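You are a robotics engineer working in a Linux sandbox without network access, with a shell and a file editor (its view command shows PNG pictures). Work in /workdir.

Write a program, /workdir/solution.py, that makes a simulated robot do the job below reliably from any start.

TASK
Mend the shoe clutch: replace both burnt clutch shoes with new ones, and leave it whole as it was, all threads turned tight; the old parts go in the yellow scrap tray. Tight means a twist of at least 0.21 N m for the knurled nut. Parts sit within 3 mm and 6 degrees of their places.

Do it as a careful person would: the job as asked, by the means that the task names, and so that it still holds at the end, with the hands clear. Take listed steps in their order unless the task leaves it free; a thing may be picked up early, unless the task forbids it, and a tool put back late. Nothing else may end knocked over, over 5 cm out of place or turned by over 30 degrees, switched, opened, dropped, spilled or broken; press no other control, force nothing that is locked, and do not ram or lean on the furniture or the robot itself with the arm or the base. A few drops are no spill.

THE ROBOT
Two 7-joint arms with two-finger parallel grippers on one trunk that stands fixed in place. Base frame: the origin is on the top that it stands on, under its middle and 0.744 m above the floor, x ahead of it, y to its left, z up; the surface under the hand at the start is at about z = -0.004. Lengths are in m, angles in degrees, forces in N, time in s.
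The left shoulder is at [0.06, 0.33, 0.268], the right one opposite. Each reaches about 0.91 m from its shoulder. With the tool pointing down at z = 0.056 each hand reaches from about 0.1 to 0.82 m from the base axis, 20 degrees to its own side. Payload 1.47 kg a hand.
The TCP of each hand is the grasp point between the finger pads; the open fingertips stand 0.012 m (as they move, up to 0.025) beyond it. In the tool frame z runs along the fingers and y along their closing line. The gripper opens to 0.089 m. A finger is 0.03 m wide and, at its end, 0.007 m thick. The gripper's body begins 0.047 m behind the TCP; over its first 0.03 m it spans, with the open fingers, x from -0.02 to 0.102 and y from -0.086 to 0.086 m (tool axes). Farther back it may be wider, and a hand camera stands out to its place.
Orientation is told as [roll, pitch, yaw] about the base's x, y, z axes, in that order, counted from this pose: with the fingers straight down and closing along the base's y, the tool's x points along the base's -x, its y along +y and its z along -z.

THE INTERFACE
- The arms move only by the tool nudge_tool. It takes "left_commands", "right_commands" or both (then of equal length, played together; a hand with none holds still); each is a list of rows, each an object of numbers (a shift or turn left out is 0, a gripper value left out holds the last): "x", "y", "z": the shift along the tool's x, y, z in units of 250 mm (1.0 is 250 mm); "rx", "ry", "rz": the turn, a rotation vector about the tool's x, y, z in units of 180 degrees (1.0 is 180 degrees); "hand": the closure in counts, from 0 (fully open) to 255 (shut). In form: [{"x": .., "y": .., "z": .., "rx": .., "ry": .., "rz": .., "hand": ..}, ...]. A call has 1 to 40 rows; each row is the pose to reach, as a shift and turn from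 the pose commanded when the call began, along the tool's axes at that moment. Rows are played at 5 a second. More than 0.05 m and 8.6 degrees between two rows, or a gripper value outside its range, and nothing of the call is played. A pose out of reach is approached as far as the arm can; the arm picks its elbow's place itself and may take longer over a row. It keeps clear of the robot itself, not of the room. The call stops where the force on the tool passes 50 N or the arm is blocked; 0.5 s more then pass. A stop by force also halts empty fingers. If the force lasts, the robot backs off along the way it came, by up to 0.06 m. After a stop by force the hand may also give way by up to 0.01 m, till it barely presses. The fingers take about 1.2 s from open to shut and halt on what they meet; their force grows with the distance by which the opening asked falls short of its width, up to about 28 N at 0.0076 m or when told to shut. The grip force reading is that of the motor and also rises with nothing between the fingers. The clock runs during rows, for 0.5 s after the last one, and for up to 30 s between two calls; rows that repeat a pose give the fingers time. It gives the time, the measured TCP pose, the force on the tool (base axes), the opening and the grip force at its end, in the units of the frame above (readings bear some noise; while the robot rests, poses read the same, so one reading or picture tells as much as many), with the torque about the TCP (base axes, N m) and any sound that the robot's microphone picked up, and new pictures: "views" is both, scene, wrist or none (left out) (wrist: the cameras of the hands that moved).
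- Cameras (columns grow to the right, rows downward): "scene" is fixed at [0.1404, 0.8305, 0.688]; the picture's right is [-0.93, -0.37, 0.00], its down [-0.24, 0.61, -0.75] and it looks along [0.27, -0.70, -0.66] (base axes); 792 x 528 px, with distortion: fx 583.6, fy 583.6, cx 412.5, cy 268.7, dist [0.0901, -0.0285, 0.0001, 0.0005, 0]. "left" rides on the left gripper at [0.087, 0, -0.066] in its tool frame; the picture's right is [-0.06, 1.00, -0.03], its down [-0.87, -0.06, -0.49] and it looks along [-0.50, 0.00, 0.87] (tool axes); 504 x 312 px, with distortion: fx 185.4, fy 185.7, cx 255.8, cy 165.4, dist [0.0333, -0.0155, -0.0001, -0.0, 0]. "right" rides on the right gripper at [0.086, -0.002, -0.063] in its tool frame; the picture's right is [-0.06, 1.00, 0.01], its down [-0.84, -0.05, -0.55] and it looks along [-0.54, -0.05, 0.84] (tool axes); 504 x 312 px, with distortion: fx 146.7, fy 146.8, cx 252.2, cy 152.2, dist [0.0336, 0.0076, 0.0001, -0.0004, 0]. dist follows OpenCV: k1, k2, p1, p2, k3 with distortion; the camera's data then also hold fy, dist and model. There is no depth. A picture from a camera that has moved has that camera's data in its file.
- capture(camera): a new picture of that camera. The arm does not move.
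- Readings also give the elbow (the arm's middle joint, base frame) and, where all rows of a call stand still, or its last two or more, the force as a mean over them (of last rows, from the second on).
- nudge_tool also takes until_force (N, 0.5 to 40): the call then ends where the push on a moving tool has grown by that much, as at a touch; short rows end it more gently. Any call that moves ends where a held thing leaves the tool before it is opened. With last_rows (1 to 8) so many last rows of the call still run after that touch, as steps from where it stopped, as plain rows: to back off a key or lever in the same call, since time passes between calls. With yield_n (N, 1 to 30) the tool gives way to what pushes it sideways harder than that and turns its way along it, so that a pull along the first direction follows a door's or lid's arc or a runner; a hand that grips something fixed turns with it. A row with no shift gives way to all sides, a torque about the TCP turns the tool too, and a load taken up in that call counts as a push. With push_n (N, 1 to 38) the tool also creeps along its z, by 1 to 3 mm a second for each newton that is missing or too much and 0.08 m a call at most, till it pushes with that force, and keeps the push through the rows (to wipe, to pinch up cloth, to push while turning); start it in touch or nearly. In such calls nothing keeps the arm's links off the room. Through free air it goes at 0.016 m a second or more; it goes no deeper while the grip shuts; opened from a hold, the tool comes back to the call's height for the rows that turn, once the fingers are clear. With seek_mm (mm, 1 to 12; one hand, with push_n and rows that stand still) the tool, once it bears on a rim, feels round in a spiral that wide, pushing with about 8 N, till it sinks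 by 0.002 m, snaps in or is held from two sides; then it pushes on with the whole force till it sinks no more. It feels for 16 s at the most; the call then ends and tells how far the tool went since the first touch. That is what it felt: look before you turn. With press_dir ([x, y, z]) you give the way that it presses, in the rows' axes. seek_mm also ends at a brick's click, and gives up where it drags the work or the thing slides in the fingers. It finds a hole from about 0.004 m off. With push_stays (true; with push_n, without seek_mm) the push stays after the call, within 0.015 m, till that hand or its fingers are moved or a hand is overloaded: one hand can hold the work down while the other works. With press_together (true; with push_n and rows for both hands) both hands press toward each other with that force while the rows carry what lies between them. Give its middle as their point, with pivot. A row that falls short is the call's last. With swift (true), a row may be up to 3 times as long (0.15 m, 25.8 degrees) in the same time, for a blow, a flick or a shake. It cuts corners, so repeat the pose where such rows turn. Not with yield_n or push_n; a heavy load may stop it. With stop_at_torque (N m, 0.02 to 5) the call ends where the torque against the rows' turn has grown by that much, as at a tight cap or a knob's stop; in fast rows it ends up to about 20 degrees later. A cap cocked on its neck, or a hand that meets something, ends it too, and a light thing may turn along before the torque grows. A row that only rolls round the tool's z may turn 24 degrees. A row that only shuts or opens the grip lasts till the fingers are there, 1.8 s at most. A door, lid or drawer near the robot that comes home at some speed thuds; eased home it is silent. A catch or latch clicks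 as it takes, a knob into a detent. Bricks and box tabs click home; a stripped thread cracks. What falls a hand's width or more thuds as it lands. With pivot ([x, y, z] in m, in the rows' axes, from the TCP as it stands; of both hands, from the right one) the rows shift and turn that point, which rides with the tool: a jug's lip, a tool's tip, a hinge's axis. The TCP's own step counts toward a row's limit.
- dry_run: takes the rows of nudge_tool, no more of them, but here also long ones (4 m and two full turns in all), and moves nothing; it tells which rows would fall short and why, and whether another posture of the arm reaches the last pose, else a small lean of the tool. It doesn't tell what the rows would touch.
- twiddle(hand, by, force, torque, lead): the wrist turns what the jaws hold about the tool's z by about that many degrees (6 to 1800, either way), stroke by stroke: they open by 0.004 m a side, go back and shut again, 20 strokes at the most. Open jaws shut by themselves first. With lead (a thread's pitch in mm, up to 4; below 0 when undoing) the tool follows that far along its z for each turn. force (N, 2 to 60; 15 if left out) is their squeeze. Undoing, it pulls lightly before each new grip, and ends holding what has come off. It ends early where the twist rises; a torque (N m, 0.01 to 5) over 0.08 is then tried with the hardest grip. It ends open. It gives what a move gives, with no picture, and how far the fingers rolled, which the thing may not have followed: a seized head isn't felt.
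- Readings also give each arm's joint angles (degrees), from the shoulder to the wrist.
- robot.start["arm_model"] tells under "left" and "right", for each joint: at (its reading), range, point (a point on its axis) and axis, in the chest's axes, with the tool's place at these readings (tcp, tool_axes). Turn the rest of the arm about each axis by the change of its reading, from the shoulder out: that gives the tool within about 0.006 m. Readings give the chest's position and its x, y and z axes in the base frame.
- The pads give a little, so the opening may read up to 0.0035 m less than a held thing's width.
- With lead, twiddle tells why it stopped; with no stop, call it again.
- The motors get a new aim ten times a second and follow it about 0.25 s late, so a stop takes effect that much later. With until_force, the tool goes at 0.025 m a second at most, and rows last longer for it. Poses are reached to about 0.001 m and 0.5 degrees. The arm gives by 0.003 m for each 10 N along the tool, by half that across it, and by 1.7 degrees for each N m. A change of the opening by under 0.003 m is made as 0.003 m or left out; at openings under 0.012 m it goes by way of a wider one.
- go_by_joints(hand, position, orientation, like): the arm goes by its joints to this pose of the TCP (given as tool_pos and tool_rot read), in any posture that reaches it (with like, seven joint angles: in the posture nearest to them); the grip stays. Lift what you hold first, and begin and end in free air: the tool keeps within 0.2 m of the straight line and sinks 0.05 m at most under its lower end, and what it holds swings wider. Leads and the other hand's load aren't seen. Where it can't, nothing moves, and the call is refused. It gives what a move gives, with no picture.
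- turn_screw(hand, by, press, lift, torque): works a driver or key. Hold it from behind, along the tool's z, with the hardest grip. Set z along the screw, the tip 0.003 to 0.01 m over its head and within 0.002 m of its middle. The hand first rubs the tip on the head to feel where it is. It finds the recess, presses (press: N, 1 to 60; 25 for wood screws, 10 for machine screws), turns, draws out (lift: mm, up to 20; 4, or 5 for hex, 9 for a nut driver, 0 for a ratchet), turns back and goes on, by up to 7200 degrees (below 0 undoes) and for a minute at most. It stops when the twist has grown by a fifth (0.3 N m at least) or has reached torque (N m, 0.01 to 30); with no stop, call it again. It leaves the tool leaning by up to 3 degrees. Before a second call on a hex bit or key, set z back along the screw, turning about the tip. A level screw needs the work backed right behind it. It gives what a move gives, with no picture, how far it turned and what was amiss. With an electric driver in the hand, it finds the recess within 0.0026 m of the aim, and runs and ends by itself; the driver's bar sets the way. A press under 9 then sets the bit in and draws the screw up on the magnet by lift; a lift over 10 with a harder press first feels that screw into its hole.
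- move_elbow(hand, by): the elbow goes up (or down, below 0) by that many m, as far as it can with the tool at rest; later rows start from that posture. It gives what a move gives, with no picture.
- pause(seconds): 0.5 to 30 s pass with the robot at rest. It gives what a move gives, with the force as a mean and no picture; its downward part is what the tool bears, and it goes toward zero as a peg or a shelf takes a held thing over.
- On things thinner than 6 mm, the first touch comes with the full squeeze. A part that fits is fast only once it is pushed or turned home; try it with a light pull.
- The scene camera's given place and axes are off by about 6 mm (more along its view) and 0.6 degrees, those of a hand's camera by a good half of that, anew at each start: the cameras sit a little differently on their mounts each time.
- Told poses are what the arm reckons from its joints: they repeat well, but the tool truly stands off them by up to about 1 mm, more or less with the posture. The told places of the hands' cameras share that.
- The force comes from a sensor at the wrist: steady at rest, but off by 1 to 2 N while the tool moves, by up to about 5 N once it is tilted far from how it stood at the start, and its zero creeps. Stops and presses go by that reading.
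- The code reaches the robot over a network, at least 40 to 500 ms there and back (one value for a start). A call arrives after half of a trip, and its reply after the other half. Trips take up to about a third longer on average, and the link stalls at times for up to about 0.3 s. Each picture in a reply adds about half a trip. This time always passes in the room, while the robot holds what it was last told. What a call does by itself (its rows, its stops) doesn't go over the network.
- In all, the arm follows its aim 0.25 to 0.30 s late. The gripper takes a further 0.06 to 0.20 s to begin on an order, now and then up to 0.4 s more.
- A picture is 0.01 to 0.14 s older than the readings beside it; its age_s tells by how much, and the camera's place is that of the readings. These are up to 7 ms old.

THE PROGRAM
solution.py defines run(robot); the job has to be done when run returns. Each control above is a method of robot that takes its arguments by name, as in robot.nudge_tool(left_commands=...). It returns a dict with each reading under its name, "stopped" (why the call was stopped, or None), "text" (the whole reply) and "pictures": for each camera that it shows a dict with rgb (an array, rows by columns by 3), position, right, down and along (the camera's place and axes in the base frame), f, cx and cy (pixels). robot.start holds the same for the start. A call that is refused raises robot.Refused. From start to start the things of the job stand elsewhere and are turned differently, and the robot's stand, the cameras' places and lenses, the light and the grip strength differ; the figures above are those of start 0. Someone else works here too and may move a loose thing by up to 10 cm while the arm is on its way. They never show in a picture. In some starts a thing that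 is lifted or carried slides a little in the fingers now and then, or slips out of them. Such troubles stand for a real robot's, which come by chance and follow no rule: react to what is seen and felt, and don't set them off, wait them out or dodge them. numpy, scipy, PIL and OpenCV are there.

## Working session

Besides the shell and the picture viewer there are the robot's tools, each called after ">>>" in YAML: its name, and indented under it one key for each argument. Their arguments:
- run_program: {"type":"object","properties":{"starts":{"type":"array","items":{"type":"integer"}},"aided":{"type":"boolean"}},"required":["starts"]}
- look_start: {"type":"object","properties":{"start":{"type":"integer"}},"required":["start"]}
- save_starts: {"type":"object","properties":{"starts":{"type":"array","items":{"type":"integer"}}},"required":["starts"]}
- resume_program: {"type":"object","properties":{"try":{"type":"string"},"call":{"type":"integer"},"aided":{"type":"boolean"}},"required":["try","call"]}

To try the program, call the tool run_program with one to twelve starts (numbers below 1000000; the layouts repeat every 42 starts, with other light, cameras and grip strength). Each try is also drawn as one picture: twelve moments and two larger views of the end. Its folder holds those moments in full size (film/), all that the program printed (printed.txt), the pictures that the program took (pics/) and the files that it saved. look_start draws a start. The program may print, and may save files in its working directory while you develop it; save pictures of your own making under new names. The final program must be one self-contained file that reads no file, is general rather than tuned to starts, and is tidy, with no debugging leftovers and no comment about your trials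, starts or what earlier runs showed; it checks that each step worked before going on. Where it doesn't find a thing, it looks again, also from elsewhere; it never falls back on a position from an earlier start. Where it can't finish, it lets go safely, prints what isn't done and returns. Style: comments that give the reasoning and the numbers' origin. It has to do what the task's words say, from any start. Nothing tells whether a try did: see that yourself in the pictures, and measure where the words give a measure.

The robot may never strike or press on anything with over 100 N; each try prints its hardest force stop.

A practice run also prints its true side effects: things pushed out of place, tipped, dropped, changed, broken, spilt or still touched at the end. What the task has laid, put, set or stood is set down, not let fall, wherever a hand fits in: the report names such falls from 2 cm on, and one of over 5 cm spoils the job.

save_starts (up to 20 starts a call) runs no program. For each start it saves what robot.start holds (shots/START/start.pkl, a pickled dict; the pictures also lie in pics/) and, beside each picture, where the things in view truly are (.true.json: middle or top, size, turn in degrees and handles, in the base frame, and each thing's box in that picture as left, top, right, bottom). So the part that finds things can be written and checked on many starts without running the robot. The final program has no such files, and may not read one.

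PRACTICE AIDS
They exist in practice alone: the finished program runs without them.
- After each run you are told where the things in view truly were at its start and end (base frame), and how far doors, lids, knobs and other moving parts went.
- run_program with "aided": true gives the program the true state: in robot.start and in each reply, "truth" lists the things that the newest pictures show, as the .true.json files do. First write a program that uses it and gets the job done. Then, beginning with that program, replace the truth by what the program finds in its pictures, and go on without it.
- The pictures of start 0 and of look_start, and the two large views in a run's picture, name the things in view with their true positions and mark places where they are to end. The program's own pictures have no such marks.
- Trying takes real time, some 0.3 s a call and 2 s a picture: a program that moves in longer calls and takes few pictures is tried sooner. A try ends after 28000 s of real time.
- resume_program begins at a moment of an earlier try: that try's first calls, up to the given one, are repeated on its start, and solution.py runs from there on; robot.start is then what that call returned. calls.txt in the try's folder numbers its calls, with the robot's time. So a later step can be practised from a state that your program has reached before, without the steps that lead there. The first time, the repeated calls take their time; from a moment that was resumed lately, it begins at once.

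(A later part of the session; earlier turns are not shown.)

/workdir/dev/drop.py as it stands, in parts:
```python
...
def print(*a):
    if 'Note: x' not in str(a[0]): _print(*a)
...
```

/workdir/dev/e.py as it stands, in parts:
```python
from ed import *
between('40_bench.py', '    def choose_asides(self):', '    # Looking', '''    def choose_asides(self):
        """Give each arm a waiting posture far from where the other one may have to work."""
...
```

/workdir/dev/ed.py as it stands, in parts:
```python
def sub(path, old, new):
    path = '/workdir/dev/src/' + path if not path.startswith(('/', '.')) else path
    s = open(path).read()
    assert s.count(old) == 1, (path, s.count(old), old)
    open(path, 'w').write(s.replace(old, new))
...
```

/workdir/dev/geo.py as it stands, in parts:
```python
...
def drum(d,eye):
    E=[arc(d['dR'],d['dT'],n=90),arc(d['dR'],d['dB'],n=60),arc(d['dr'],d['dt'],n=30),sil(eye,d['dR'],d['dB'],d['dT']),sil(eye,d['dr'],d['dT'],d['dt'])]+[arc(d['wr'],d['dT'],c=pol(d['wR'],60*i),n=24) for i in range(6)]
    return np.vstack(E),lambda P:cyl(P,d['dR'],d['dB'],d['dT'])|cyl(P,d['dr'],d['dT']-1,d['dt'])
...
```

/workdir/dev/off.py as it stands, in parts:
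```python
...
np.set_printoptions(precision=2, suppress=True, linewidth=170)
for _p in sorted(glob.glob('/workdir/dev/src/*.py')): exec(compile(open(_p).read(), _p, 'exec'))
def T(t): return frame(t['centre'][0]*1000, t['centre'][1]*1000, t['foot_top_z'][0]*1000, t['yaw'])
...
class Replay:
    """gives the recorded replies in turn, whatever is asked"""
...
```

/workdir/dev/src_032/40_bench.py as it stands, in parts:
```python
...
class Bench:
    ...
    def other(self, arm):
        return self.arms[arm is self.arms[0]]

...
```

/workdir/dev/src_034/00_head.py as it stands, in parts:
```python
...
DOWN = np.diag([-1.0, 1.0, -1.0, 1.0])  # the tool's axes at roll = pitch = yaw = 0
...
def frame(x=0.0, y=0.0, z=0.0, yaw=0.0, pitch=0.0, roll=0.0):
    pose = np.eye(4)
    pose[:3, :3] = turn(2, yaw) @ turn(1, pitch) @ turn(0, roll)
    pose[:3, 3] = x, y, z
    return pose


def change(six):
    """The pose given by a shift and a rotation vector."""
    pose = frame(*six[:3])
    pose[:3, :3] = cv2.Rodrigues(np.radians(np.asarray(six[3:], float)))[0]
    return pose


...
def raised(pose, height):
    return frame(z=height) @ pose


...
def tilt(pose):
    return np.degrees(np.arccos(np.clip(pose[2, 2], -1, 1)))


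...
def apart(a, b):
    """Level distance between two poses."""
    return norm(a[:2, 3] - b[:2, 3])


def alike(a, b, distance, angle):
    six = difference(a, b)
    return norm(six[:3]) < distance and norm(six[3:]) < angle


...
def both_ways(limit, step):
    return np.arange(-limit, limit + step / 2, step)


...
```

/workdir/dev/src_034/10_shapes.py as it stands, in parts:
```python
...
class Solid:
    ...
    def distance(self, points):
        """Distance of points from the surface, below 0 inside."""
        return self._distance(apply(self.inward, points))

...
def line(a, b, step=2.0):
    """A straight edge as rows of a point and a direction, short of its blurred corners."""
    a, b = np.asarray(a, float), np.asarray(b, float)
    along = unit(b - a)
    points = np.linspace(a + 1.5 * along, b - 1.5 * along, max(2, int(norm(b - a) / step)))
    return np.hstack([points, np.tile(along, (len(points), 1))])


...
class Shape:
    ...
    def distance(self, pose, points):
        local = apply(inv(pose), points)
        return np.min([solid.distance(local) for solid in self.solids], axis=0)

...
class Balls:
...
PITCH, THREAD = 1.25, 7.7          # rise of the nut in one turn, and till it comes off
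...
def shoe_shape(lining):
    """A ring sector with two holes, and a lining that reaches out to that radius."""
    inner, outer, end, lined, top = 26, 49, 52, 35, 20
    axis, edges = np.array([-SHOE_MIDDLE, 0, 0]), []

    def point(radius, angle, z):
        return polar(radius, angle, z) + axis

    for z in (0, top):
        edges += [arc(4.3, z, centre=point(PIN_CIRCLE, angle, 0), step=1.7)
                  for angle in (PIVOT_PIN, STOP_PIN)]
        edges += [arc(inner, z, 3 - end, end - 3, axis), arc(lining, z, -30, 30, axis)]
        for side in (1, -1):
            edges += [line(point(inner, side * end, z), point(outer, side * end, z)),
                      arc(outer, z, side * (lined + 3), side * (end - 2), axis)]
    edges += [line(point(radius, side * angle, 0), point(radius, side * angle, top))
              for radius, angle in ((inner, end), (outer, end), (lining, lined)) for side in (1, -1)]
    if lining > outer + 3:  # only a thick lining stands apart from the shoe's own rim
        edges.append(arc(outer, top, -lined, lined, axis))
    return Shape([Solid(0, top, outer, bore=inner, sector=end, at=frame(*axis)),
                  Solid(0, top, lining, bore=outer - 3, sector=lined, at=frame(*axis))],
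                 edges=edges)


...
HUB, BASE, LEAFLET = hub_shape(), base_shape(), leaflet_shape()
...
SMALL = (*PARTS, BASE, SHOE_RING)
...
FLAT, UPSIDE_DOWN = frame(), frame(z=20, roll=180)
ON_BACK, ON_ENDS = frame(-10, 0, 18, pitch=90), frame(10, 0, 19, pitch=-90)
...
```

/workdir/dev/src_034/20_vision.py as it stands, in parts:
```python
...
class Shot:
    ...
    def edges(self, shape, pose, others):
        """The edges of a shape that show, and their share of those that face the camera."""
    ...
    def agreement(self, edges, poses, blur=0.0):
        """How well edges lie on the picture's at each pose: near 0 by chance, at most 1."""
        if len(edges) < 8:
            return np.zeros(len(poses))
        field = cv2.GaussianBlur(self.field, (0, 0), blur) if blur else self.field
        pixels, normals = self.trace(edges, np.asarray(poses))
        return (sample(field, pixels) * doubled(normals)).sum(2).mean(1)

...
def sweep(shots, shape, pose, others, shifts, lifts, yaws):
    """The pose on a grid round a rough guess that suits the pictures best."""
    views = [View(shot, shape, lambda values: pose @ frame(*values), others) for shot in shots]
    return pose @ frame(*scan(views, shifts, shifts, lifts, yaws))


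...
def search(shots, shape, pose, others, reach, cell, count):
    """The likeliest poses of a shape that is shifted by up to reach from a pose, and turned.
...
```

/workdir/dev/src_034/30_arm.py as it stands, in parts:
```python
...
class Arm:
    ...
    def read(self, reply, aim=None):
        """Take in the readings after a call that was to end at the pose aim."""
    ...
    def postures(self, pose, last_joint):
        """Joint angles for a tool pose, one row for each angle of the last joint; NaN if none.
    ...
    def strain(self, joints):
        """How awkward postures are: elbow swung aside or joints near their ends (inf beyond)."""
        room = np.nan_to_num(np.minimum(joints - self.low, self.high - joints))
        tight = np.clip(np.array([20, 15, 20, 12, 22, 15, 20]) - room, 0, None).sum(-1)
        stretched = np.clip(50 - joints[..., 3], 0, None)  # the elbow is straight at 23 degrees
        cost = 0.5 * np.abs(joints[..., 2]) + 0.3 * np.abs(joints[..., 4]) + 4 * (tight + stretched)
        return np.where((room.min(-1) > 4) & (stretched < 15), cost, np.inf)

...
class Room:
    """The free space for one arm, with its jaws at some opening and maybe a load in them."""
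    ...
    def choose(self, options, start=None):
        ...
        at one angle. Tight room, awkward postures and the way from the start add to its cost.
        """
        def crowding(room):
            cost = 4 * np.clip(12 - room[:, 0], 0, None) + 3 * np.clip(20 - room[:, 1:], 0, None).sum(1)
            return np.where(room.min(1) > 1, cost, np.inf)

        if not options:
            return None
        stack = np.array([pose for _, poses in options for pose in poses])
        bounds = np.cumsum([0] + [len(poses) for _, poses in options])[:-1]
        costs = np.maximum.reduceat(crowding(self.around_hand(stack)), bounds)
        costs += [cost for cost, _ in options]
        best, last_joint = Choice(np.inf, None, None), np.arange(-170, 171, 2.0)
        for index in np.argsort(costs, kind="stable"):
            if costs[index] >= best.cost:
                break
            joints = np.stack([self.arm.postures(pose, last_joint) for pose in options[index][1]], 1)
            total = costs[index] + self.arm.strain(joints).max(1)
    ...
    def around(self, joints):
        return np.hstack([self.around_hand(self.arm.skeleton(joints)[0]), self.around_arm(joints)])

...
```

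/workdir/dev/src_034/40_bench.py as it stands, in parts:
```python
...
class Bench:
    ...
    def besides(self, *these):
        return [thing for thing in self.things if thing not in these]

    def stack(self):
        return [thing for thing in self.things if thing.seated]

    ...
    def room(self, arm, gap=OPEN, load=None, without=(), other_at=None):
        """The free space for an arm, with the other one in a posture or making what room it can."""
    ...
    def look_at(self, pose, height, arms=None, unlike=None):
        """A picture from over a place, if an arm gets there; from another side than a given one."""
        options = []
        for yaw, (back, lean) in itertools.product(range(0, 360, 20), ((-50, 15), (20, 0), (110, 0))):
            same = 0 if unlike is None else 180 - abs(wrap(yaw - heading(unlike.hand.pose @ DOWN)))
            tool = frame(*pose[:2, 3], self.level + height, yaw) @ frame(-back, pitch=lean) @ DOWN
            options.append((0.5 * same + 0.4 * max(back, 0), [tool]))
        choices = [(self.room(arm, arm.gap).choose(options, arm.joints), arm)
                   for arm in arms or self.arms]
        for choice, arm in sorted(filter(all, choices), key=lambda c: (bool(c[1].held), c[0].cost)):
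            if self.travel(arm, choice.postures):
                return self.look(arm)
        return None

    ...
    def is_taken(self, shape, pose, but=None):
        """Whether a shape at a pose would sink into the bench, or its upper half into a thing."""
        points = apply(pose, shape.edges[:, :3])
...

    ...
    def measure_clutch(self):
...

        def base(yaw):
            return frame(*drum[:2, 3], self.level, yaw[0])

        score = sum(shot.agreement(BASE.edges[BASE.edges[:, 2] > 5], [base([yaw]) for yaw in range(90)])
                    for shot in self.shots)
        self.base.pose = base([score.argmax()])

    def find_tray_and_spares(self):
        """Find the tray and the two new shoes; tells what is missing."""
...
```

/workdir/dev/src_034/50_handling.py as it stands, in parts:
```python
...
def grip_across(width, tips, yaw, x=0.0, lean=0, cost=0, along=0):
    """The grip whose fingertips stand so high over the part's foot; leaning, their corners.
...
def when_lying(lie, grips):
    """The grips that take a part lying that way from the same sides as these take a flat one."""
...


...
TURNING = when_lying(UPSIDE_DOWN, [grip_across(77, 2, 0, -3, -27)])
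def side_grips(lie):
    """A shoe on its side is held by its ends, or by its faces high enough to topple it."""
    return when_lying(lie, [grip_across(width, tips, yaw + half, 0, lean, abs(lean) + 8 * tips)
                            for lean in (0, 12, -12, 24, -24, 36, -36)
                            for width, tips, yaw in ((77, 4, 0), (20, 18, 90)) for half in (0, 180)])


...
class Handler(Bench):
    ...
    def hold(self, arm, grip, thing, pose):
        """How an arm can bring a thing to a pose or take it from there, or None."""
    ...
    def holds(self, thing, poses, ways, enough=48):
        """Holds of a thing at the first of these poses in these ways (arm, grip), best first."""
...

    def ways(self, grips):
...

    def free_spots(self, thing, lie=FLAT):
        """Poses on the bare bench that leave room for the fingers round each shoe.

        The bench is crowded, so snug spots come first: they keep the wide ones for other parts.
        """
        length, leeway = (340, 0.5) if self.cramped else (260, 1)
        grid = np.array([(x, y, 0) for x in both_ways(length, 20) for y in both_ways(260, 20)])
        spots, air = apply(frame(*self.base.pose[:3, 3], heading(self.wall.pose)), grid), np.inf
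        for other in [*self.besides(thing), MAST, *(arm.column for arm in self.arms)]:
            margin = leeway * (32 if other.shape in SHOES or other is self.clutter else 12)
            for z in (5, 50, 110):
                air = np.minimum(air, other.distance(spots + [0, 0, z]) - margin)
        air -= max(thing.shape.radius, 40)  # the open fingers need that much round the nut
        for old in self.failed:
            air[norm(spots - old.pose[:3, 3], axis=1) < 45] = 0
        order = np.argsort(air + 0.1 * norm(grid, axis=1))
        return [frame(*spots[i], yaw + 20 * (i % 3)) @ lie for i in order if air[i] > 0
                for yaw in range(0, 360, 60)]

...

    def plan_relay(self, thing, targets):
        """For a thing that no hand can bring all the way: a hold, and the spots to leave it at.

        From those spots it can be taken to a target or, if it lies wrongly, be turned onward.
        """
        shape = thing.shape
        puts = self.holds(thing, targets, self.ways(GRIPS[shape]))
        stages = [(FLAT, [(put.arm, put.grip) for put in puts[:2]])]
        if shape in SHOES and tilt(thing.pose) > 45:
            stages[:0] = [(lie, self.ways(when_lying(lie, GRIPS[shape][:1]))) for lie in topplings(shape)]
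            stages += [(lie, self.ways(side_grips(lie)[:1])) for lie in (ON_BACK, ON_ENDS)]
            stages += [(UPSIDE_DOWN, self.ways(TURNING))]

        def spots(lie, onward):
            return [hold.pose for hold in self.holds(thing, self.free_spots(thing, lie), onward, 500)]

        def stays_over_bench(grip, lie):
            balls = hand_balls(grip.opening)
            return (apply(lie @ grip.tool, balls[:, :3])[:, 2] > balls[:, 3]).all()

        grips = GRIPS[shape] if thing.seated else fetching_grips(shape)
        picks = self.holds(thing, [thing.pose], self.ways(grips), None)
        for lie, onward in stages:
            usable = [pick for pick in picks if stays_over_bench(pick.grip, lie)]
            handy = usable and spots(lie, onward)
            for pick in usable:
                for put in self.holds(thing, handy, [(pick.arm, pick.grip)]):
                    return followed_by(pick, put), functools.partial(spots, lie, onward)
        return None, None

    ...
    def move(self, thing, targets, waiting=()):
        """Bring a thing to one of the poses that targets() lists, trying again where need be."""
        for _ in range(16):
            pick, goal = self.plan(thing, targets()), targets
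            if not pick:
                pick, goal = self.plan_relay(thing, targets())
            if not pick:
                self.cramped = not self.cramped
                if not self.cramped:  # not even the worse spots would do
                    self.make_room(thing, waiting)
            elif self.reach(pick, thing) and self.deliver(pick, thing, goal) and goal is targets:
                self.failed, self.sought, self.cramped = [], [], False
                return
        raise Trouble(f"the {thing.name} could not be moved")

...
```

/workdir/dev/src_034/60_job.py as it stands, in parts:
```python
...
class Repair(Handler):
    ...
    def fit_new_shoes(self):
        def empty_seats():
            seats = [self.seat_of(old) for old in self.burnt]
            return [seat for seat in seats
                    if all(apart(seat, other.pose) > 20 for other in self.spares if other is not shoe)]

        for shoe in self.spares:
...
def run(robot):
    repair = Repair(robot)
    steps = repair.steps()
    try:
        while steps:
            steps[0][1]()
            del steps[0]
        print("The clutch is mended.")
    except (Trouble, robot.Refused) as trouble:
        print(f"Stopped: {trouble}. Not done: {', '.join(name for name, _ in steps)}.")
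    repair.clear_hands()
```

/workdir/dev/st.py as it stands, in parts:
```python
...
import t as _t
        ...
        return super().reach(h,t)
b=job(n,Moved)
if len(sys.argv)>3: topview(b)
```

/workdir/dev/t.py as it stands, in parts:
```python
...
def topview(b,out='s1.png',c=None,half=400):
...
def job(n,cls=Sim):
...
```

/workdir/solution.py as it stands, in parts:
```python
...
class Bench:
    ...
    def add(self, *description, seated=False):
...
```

```bash
cd /workdir/dev; cat > e22.py <<'E'
import sys,signal,traceback,time
src=open('st.py').read().replace("b=job(n,Moved)","")
exec(src.replace("if len(sys.argv)>3: topview(b)",""))
T0=time.time()
for nm in ('plan','plan_relay','make_room','reach','deliver'):
    def wrapm(nm,f):
        def g(s,*a,**k):
            global b; b=s
            t=time.time(); r=f(s,*a,**k); print('%.0f'%(time.time()-T0),nm,[x.name+str(x.pose[:2,3].round()) for x in a if isinstance(x,Thing)],s.cramped,bool(r and (r is True or r[0] is not None)),'%.1fs'%(time.time()-t),flush=True); return r
        return g
    setattr(Handler,nm,wrapm(nm,getattr(Handler,nm)))
def h(*a): raise KeyboardInterrupt
signal.signal(signal.SIGALRM,h); signal.alarm(int(sys.argv[3]))
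try: job(n,Moved)
except KeyboardInterrupt: print([f.name for f in traceback.extract_tb(sys.exc_info()[2])]); print(b.o)
topview(b)
E
OMP_NUM_THREADS=1 python3 e22.py 114 0 150 | tail -40
```

```text
1 reach ['nut[250. 146.]'] False True 0.0s
1 plan ['drum[250. 146.]'] False True 0.3s
1 reach ['drum[250. 146.]'] False True 0.0s
2 deliver ['drum[ 66. 137.]'] False True 0.6s
2 plan ['side plate[250. 146.]'] False True 0.3s
2 reach ['side plate[250. 146.]'] False True 0.0s
3 deliver ['side plate[406. 155.]'] False True 0.3s
3 plan ['burnt shoe[240. 112.]'] False True 0.5s
3 reach ['burnt shoe[240. 112.]'] False True 0.1s
4 deliver ['burnt shoe[489. 335.]'] False True 0.1s
4 plan ['burnt shoe[284. 154.]'] False True 0.3s
4 reach ['burnt shoe[284. 154.]'] False True 0.0s
4 deliver ['burnt shoe[460. 373.]'] False True 0.1s
4 plan ['new shoe[154.  71.]'] False True 0.1s
4 reach ['new shoe[154.  71.]'] False True 0.1s
4 deliver ['new shoe[240. 112.]'] False True 0.0s
4 plan ['new shoe[-94.  72.]'] False False 0.0s
7 plan_relay ['new shoe[-94.  72.]'] False True 2.8s
24 plan ['new shoe[-168.   73.]'] False True 0.0s
91 reach ['new shoe[-168.   73.]'] False False 66.3s
91 plan ['new shoe[-168.   73.]'] False True 0.0s
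['<module>', 'job', 'fit_new_shoes', 'move', 'reach', 'reach', 'g', 'reach', 'travel', 'travel', '_route', '<genexpr>', 'route', '_passable', 'around', 'around_arm', '<genexpr>', 'distance', 'distance', 'distance', '_distance', 'h']
nR84N-175 >p dR55>p sR90>p bL161>T bL99>T nL149>C (ne -168,72)nR199nR205
```

View /workdir/dev/s1.png

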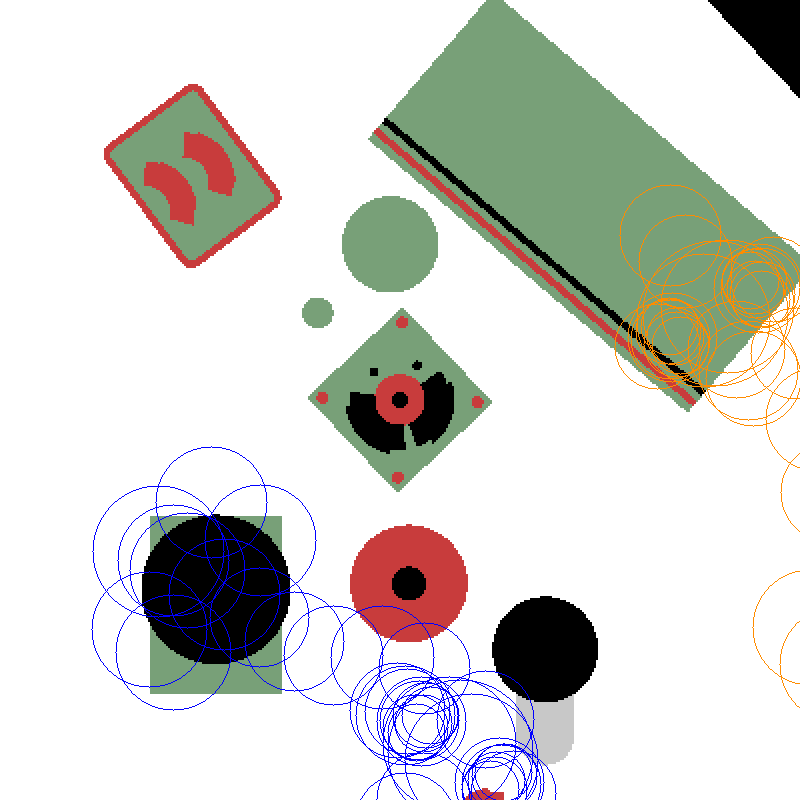

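```bash
cd /workdir/dev; python3 - <<'E'
from ed import sub
H,J='50_handling.py','60_job.py'
sub(H,'''        The bench is crowded, so snug spots come first: they keep the wide ones for other parts.
        """
''','''        The bench is crowded, so snug spots come first: they keep the wide ones for other parts.
        Within 260 mm of the clutch even the drum stays inside the bench's edge; along the bench,
        340 mm reach right up to the neighbouring job.
        """
''')
sub(J,'''    except (Trouble, robot.Refused) as trouble:
''','''    except Exception as trouble:  # whatever has gone wrong, the hands must still let go safely
''')
E
cd ..; dev/build.sh; awk '{ if (length($0)>100) n++; if (length($0)>m) m=length($0) } END {print n, m}' solution.py; python3 -m pyflakes solution.py 2>&1 | head; python3 - <<'E'
import ast,re,collections
s=open('/workdir/solution.py').read(); t=ast.parse(s); c=collections.Counter(re.findall(r'\w+',s))
names=set()
for n in ast.walk(t):
    if isinstance(n,(ast.FunctionDef,ast.ClassDef)): names.add(n.name)
    if isinstance(n,ast.Name) and isinstance(n.ctx,ast.Store): names.add(n.id)
    if isinstance(n,ast.Attribute) and isinstance(n.ctx,ast.Store): names.add(n.attr)
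print('once:',[n for n in names if c[n]<2])
for f in ast.walk(t):
    if isinstance(f,ast.FunctionDef):
        loads={n.id for n in ast.walk(f) if isinstance(n,ast.Name) and isinstance(n.ctx,ast.Load)}
        un=[a.arg for a in f.args.args if a.arg not in loads and a.arg!='self']+[n.id for n in ast.walk(f) if isinstance(n,ast.Name) and isinstance(n.ctx,ast.Store) and n.id not in loads and n.id!='_']
        if un: print(f.name,un)
E
grep -nEi "truth|open\(|pickle|trial|debug|run [0-9]|start [0-9]|earlier" solution.py; grep -E '!!|TIMEOUT|Error' dev/st0.txt; wc -l dev/st0.txt
```

```text
2120 lines
38 108
python3.13: No module named pyflakes
once: ['run']
distance ['pose']
hides ['pose']
520:    trials = np.array(list(itertools.product(*values)), float)
521:    score = np.zeros(len(trials))
524:        score += share * shot.agreement(edges, [place(trial) for trial in trials], blur=1.2)
525:    return trials[score.argmax()] * score.any()
586:    """The same for a rough guess at a shape that leans any way: random trials close in on it."""
589:        trials, score = CHANCE.multivariate_normal(middle, scatter, 400), 0
592:            score = score + share * shot.agreement(edges[::2], nudged(pose, trials), blur)
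593:        best = trials[np.argsort(-score)[:25]]
68  !!find the parts: the tray is out of reach | 0 calls 0 deg 0s high []
114 TIMEOUT
86 dev/st0.txt
```

```bash
cd /workdir/dev/src; sed -i 's/\btrials\b/guesses/g; s/place(trial) for trial in/place(guess) for guess in/' 20_vision.py; sed -i 's/The same for a rough guess at a shape that leans any way: random guesses close in on it./The same for a shape that leans any way: from a rough pose, random guesses close in./' 20_vision.py; awk 'length($0)>100 {print FILENAME":"FNR": "$0}' *.py | sed 's/_[a-z]*.py//'
```

```text
10:154:               for radius, angle in ((inner, end), (outer, end), (lining, lined)) for side in (1, -1)]
10:179:                  edges=[outline(rectangle(64.9, 64.9, z), 4) for z in (0, 11.2)] + bolts, period=180)
10:227:             solids.append(Solid(tip - low, tip - high, half=half, at=frame(y=face + side * half[1])))
30:72:         self.aim = self.tool if aim is None or self.stopped or not alike(aim, self.tool, 5, 3) else aim
30:141:         centres = [joint[..., None, :] + balls[:, :3] * [1, self.signs[0], 1] @ axes.swapaxes(-1, -2)
30:187:         self.play([six * (1 - way / length) for way in left[left < length][::-1]], until_force=force)
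30:244:                      centres[..., 2] - self.level, *(thing.distance(centres) for thing in self.things)]
30:252:         own[:, -5:] = np.min([own[:, -5:], self.arm.column.distance(far) + 12, housing - 12], axis=0)
30:254:                      *(thing.distance(centres) for thing in self.things if thing.shape not in SMALL)]
30:264:             cost = 4 * np.clip(12 - room[:, 0], 0, None) + 3 * np.clip(20 - room[:, 1:], 0, None).sum(1)
30:277:             joints = np.stack([self.arm.postures(pose, last_joint) for pose in options[index][1]], 1)
30:301:         """Postures that lead to the last of some legs by free straight moves of the joints, or None.
30:320:         usable = upright & np.isfinite(self.arm.strain(extra)) & (self.around(extra) > allowed).all(1)
40:47:         return Room(arm, self.besides(arm.held, *without) + [other.column, limbs], self.level, gap, load)
40:55:             choices = [room.choose([(0, [frame(x, y, 400, angle + 180) @ DOWN])]) for x, y, _ in places]
40:74:             there, between = ([(limbs.distance(balls.centres) - balls.radii).min() for limbs in stretch]
40:89:         room = self.room(arm, arm.gap, arm.held and (arm.held.shape, arm.in_hand), other_at=other_at)
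40:124:         for yaw, (back, lean) in itertools.product(range(0, 360, 20), ((-50, 15), (20, 0), (110, 0))):
40:247:                      if (shape in SHOES or tilt(pose) < 40) and not self.is_taken(shape, pose, thing)]
40:269:         leaning = [(score - 0.06, pose) for score, pose in leaning]  # more unknowns always fit better
40:324:             guesses = [guess for shot in shots for guess in search([shot], DRUM, middle, [], 1200, 4, 2)]
40:355:         self.arms[0].camera_error, self.arms[1].camera_error = change(values[6:12]), change(values[12:])
40:363:         score = sum(shot.agreement(BASE.edges[BASE.edges[:, 2] > 5], [base([yaw]) for yaw in range(90)])
40:396:             best = [sweep(self.shots, LEAFLET, guess, self.things, both_ways(20, 4), [0], both_ways(4, 1))
50:53:                             for width, tips, yaw in ((77, 4, 0), (20, 18, 90)) for half in (0, 180)])
50:58:     return [frame(x, pitch=50 * np.sign(x)) @ frame(-x) for x in np.percentile(shape.edges[:, 0], [0, 100])]
50:70:     places = [(77, 0, -2, 0), (77, 0, -11, 0)] + [(ring, 90, ring / 2 - 14, a) for a in both_ways(24, 12)]
50:77:     return flat + when_lying(UPSIDE_DOWN, flat) + TURNING + side_grips(ON_ENDS) + side_grips(ON_BACK)
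50:172:             stages[:0] = [(lie, self.ways(when_lying(lie, GRIPS[shape][:1]))) for lie in topplings(shape)]
50:177:             return [hold.pose for hold in self.holds(thing, self.free_spots(thing, lie), onward, 500)]
50:216:         self.move(part, lambda: [spot for spot in self.free_spots(part) if apart(spot, thing.pose) > 160],
50:317:         # Edges seem up to 0.3 mm off. A seventh unknown, the size, keeps that from passing as depth.
50:326:         """Carry the held thing till it hangs true over the best target; tells that hold, or None."""
50:393:                 lean = tilt(target)  # from a small one it settles on the spot; else it topples or stays
60:23:         """Whether a picture shows a part farther off its seat than the 3 mm and 6 degrees allowed."""
60:61:                         cost = hold.cost - stroke + 0.1 * abs(last[i] + last[j]) + 4 * max(12 - air, 0)
60:79:         self.nut.pose = raised(self.nut.pose, np.clip(-PITCH * turned / 360, -height, THREAD - height))
60:217:                     if all(apart(seat, other.pose) > 20 for other in self.spares if other is not shoe)]
```

```bash
cd /workdir/dev; cat > /tmp/p2.py <<'E'
import sys; sys.path.insert(0,'/workdir/dev')
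from ed import sub
S,A,B,H,J='10_shapes.py','30_arm.py','40_bench.py','50_handling.py','60_job.py'
def brk(f,before,after,under):
    """break the line between two pieces; align with the column of `under` in that or an earlier line"""
    p='/workdir/dev/src/'+f; s=open(p).read(); key=before+' '+after; assert s.count(key)==1,(key,s.count(key))
    i=s.index(key); j=s.rindex(under,0,i+len(before)); col=j-s.rindex('\n',0,j)-1
    open(p,'w').write(s.replace(key,before+'\n'+' '*col+after))
brk(S,'(lining, lined))','for side','line(point(radius')
brk(S,'+ bolts,','period=180','edges=[outline')
brk(S,'tip - high, half=half,','at=frame','tip - low')
sub(A,'''        self.aim = self.tool if aim is None or self.stopped or not alike(aim, self.tool, 5, 3) else aim
''','''        reached = aim is not None and not self.stopped and alike(aim, self.tool, 5, 3)
        self.aim = aim if reached else self.tool
''')
sub(A,'''        centres = [joint[..., None, :] + balls[:, :3] * [1, self.signs[0], 1] @ axes''','''        mirror = [1, self.signs[0], 1]
        centres = [joint[..., None, :] + balls[:, :3] * mirror @ axes''')
brk(A,'[::-1]],','until_force','[six * (1')
brk(A,'centres[..., 2] - self.level,','*(thing','centres[..., 2]')
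sub(A,'''        own[:, -5:] = np.min([own[:, -5:], self.arm.column.distance(far) + 12, housing - 12], axis=0)
        distances = [own, centres[..., 2] - self.level - 120,  # well over all small things
                     *(thing.distance(centres) for thing in self.things if thing.shape not in SMALL)]
''','''        column = self.arm.column.distance(far)
        own[:, -5:] = np.min([own[:, -5:], column + 12, housing - 12], axis=0)
        tall = [thing for thing in self.things if thing.shape not in SMALL]
        distances = [own, centres[..., 2] - self.level - 120,  # well over all small things
                     *(thing.distance(centres) for thing in tall)]
''')
sub(A,'4 * np.clip(12 - room[:, 0], 0, None) + 3 * np.clip(20 - room[:, 1:], 0, None).sum(1)','4 * np.maximum(12 - room[:, 0], 0) + 3 * np.maximum(20 - room[:, 1:], 0).sum(1)')
sub(A,'''            joints = np.stack([self.arm.postures(pose, last_joint) for pose in options[index][1]], 1)
''','''            _, poses = options[index]
            joints = np.stack([self.arm.postures(pose, last_joint) for pose in poses], 1)
''')
sub(A,'Postures that lead to the last of some legs by free straight moves of the joints, or None.','Postures that lead to the last of some legs by free straight joint moves, or None.')
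sub(A,'''        usable = upright & np.isfinite(self.arm.strain(extra)) & (self.around(extra) > allowed).all(1)
''','''        roomy = (self.around(extra) > allowed).all(1)
        usable = upright & roomy & np.isfinite(self.arm.strain(extra))
''')
sub(B,'''        return Room(arm, self.besides(arm.held, *without) + [other.column, limbs], self.level, gap, load)
''','''        things = self.besides(arm.held, *without) + [other.column, limbs]
        return Room(arm, things, self.level, gap, load)
''')
brk(B,'angle + 180) @ DOWN])])','for x, y','room.choose')
sub(B,'''            there, between = ([(limbs.distance(balls.centres) - balls.radii).min() for limbs in stretch]
                              for stretch in (needed, way))
''','''            there, between = ([(limbs.distance(balls.centres) - balls.radii).min()
                               for limbs in stretch] for stretch in (needed, way))
''')
sub(B,'''        options = []
        for yaw, (back, lean) in itertools.product(range(0, 360, 20), ((-50, 15), (20, 0), (110, 0))):
''','''        options, stances = [], ((-50, 15), (20, 0), (110, 0))  # the camera looks 30 degrees aslant
        for yaw, (back, lean) in itertools.product(range(0, 360, 20), stances):
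''')
sub(B,'''for pose in poses
                     if (shape in SHOES or tilt(pose) < 40) and not self.is_taken(shape, pose, thing)]''','''for pose in poses
                     if shape in SHOES or tilt(pose) < 40 if not self.is_taken(shape, pose, thing)]''')
sub(B,'  # more unknowns always fit better','  # more unknowns fit better')
brk(B,'guesses = [guess for shot in shots','for guess in search([shot]','guess for shot')
sub(B,'''        self.arms[0].camera_error, self.arms[1].camera_error = change(values[6:12]), change(values[12:])
''','''        for arm, error in zip(self.arms, values[6:].reshape(2, 6)):
            arm.camera_error = change(error)
''')
sub(B,'''
        def base(yaw):
            return frame(*drum[:2, 3], self.level, yaw[0])

        score = sum(shot.agreement(BASE.edges[BASE.edges[:, 2] > 5], [base([yaw]) for yaw in range(90)])
                    for shot in self.shots)
        self.base.pose = base([score.argmax()])
''','''        bases = [frame(*drum[:2, 3], self.level, yaw) for yaw in range(90)]
        score = sum(shot.agreement(BASE.edges[BASE.edges[:, 2] > 5], bases) for shot in self.shots)
        self.base.pose = bases[score.argmax()]
''')
sub(B,'''            best = [sweep(self.shots, LEAFLET, guess, self.things, both_ways(20, 4), [0], both_ways(4, 1))
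                    for guess in guesses[np.argsort(-score)[:4]]]
''','''            best = [sweep(self.shots, LEAFLET, guess, self.things, both_ways(20, 4), [0],
                          both_ways(4, 1)) for guess in guesses[np.argsort(-score)[:4]]]
''')
brk(H,'(20, 18, 90))','for half','grip_across(width, tips, yaw + half, 0')
sub(H,'''    return [frame(x, pitch=50 * np.sign(x)) @ frame(-x) for x in np.percentile(shape.edges[:, 0], [0, 100])]
''','''    rims = shape.edges[:, 0].min(), shape.edges[:, 0].max()
    return [frame(x, pitch=50 * np.sign(x)) @ frame(-x) for x in rims]
''')
sub(H,'''    places = [(77, 0, -2, 0), (77, 0, -11, 0)] + [(ring, 90, ring / 2 - 14, a) for a in both_ways(24, 12)]
''','''    places = [(77, 0, -2, 0), (77, 0, -11, 0)]
    places += [(ring, 90, ring / 2 - 14, along) for along in both_ways(24, 12)]
''')
sub(H,'''    return flat + when_lying(UPSIDE_DOWN, flat) + TURNING + side_grips(ON_ENDS) + side_grips(ON_BACK)
''','''    upside_down = when_lying(UPSIDE_DOWN, flat) + TURNING
    return flat + upside_down + side_grips(ON_ENDS) + side_grips(ON_BACK)
''')
brk(H,'GRIPS[shape][:1])))','for lie in topplings','(lie, self.ways(when')
sub(H,'''            return [hold.pose for hold in self.holds(thing, self.free_spots(thing, lie), onward, 500)]
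''','''            holds = self.holds(thing, self.free_spots(thing, lie), onward, 500)
            return [hold.pose for hold in holds]
''')
sub(H,'''        self.move(part, lambda: [spot for spot in self.free_spots(part) if apart(spot, thing.pose) > 160],
                  [*waiting, thing])
''','''        self.move(part, lambda: [spot for spot in self.free_spots(part)
                                 if apart(spot, thing.pose) > 160], [*waiting, thing])
''')
sub(H,'# Edges seem up to 0.3 mm off. A seventh unknown, the size, keeps that from passing as depth.','# Edges seem up to 0.3 mm off; with the size as an unknown, that does not pass as depth.')
sub(H,'till it hangs true over the best target; tells that hold, or None.','till it hangs true over a target; tells that hold, or None.')
sub(H,'''                lean = tilt(target)  # from a small one it settles on the spot; else it topples or stays
''','''                # From a small lean it settles on the spot; from a greater one it topples or stays.
                lean = tilt(target)
''')
sub(J,'farther off its seat than the 3 mm and 6 degrees allowed.','off its seat by more than the task allows.')
sub(J,'''                        cost = hold.cost - stroke + 0.1 * abs(last[i] + last[j]) + 4 * max(12 - air, 0)
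''','''                        cost = hold.cost - stroke + 0.1 * abs(last[i] + last[j])
                        cost += 4 * max(12 - air, 0)
''')
sub(J,'''        self.nut.pose = raised(self.nut.pose, np.clip(-PITCH * turned / 360, -height, THREAD - height))
''','''        rise = np.clip(-PITCH * turned / 360, -height, THREAD - height)  # the pads may have slipped
        self.nut.pose = raised(self.nut.pose, rise)
''')
sub(J,'''            return [seat for seat in seats
                    if all(apart(seat, other.pose) > 20 for other in self.spares if other is not shoe)]
''','''            other = next(spare for spare in self.spares if spare is not shoe)
            return [seat for seat in seats if apart(seat, other.pose) > 20]
''')
E
cp -r src /tmp/src_pre; python3 /tmp/p2.py; awk 'length($0)>100 {print FILENAME":"FNR": "$0}' src/*.py
cat > rp2.py <<'E'
"""does the present code give exactly the recorded calls?"""
from off import *
import off
class Strict(Replay):
    worst=0
    def __getattr__(s,name):
        f=Replay.__getattr__(s,name)
        def call(**kw):
            if s.i+1<len(s.L) and repr(kw)!=repr(s.L[s.i+1][1]):
                import re
                a,b=[np.array([float(x) for x in re.findall(r'-?\d+\.?\d*(?:e-?\d+)?',repr(k))]) for k in (kw,s.L[s.i+1][1])]
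                s.worst=max(s.worst,np.abs(a-b).max() if len(a)==len(b) else 99)
            return f(**kw)
        return call
for d in sys.argv[1:]:
    off.CHANCE=np.random.default_rng(0); R=Strict(d)
    try: off.run(R)
    except R.End as e: print('end',e)
    print(d,R.i,len(R.L)-1,R.worst)
E
export OMP_NUM_THREADS=1; python3 rp2.py 034_start1052 034_start1058 034_start1039
```

```text
src/40_bench.py:91:         room = self.room(arm, arm.gap, arm.held and (arm.held.shape, arm.in_hand), other_at=other_at)
Note: the burnt shoe slipped out of the fingers; looking for it.
The nut took 0.30 N m.
The clutch is mended.
034_start1052 429 429 0
The nut took 0.35 N m.
The clutch is mended.
034_start1058 436 436 0
The nut took 0.40 N m.
The clutch is mended.
034_start1039 396 396 0
```

```bash
cd /workdir/dev; python3 - <<'E'
from ed import sub
sub('40_bench.py','''        room = self.room(arm, arm.gap, arm.held and (arm.held.shape, arm.in_hand), other_at=other_at)
''','''        load = arm.held and (arm.held.shape, arm.in_hand)
        room = self.room(arm, arm.gap, load, other_at=other_at)
''')
E
cd ..; dev/build.sh; rm -rf dev/src_035; cp -r dev/src dev/src_035; cp solution.py dev/final_035.py; tail -16 solution.py; grep -E '!!|TIMEOUT|Error' dev/st0.txt; wc -l dev/st0.txt
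```

```text
2141 lines
                ("put back the drum", lambda: self.put_back(self.drum)),
                ("tighten the nut", self.do_up_nut),
                ("check the tray", self.check_tray)]


def run(robot):
    repair = Repair(robot)
    steps = repair.steps()
    try:
        while steps:
            steps[0][1]()
            del steps[0]
        print("The clutch is mended.")
    except Exception as trouble:  # whatever has gone wrong, the hands must still let go safely
        print(f"Stopped: {trouble}. Not done: {', '.join(name for name, _ in steps)}.")
    repair.clear_hands()
68  !!find the parts: the tray is out of reach | 0 calls 0 deg 0s high []
114 TIMEOUT
80  !!find the parts: the tray is out of reach | 0 calls 0 deg 0s high []
104 dev/st0.txt
```

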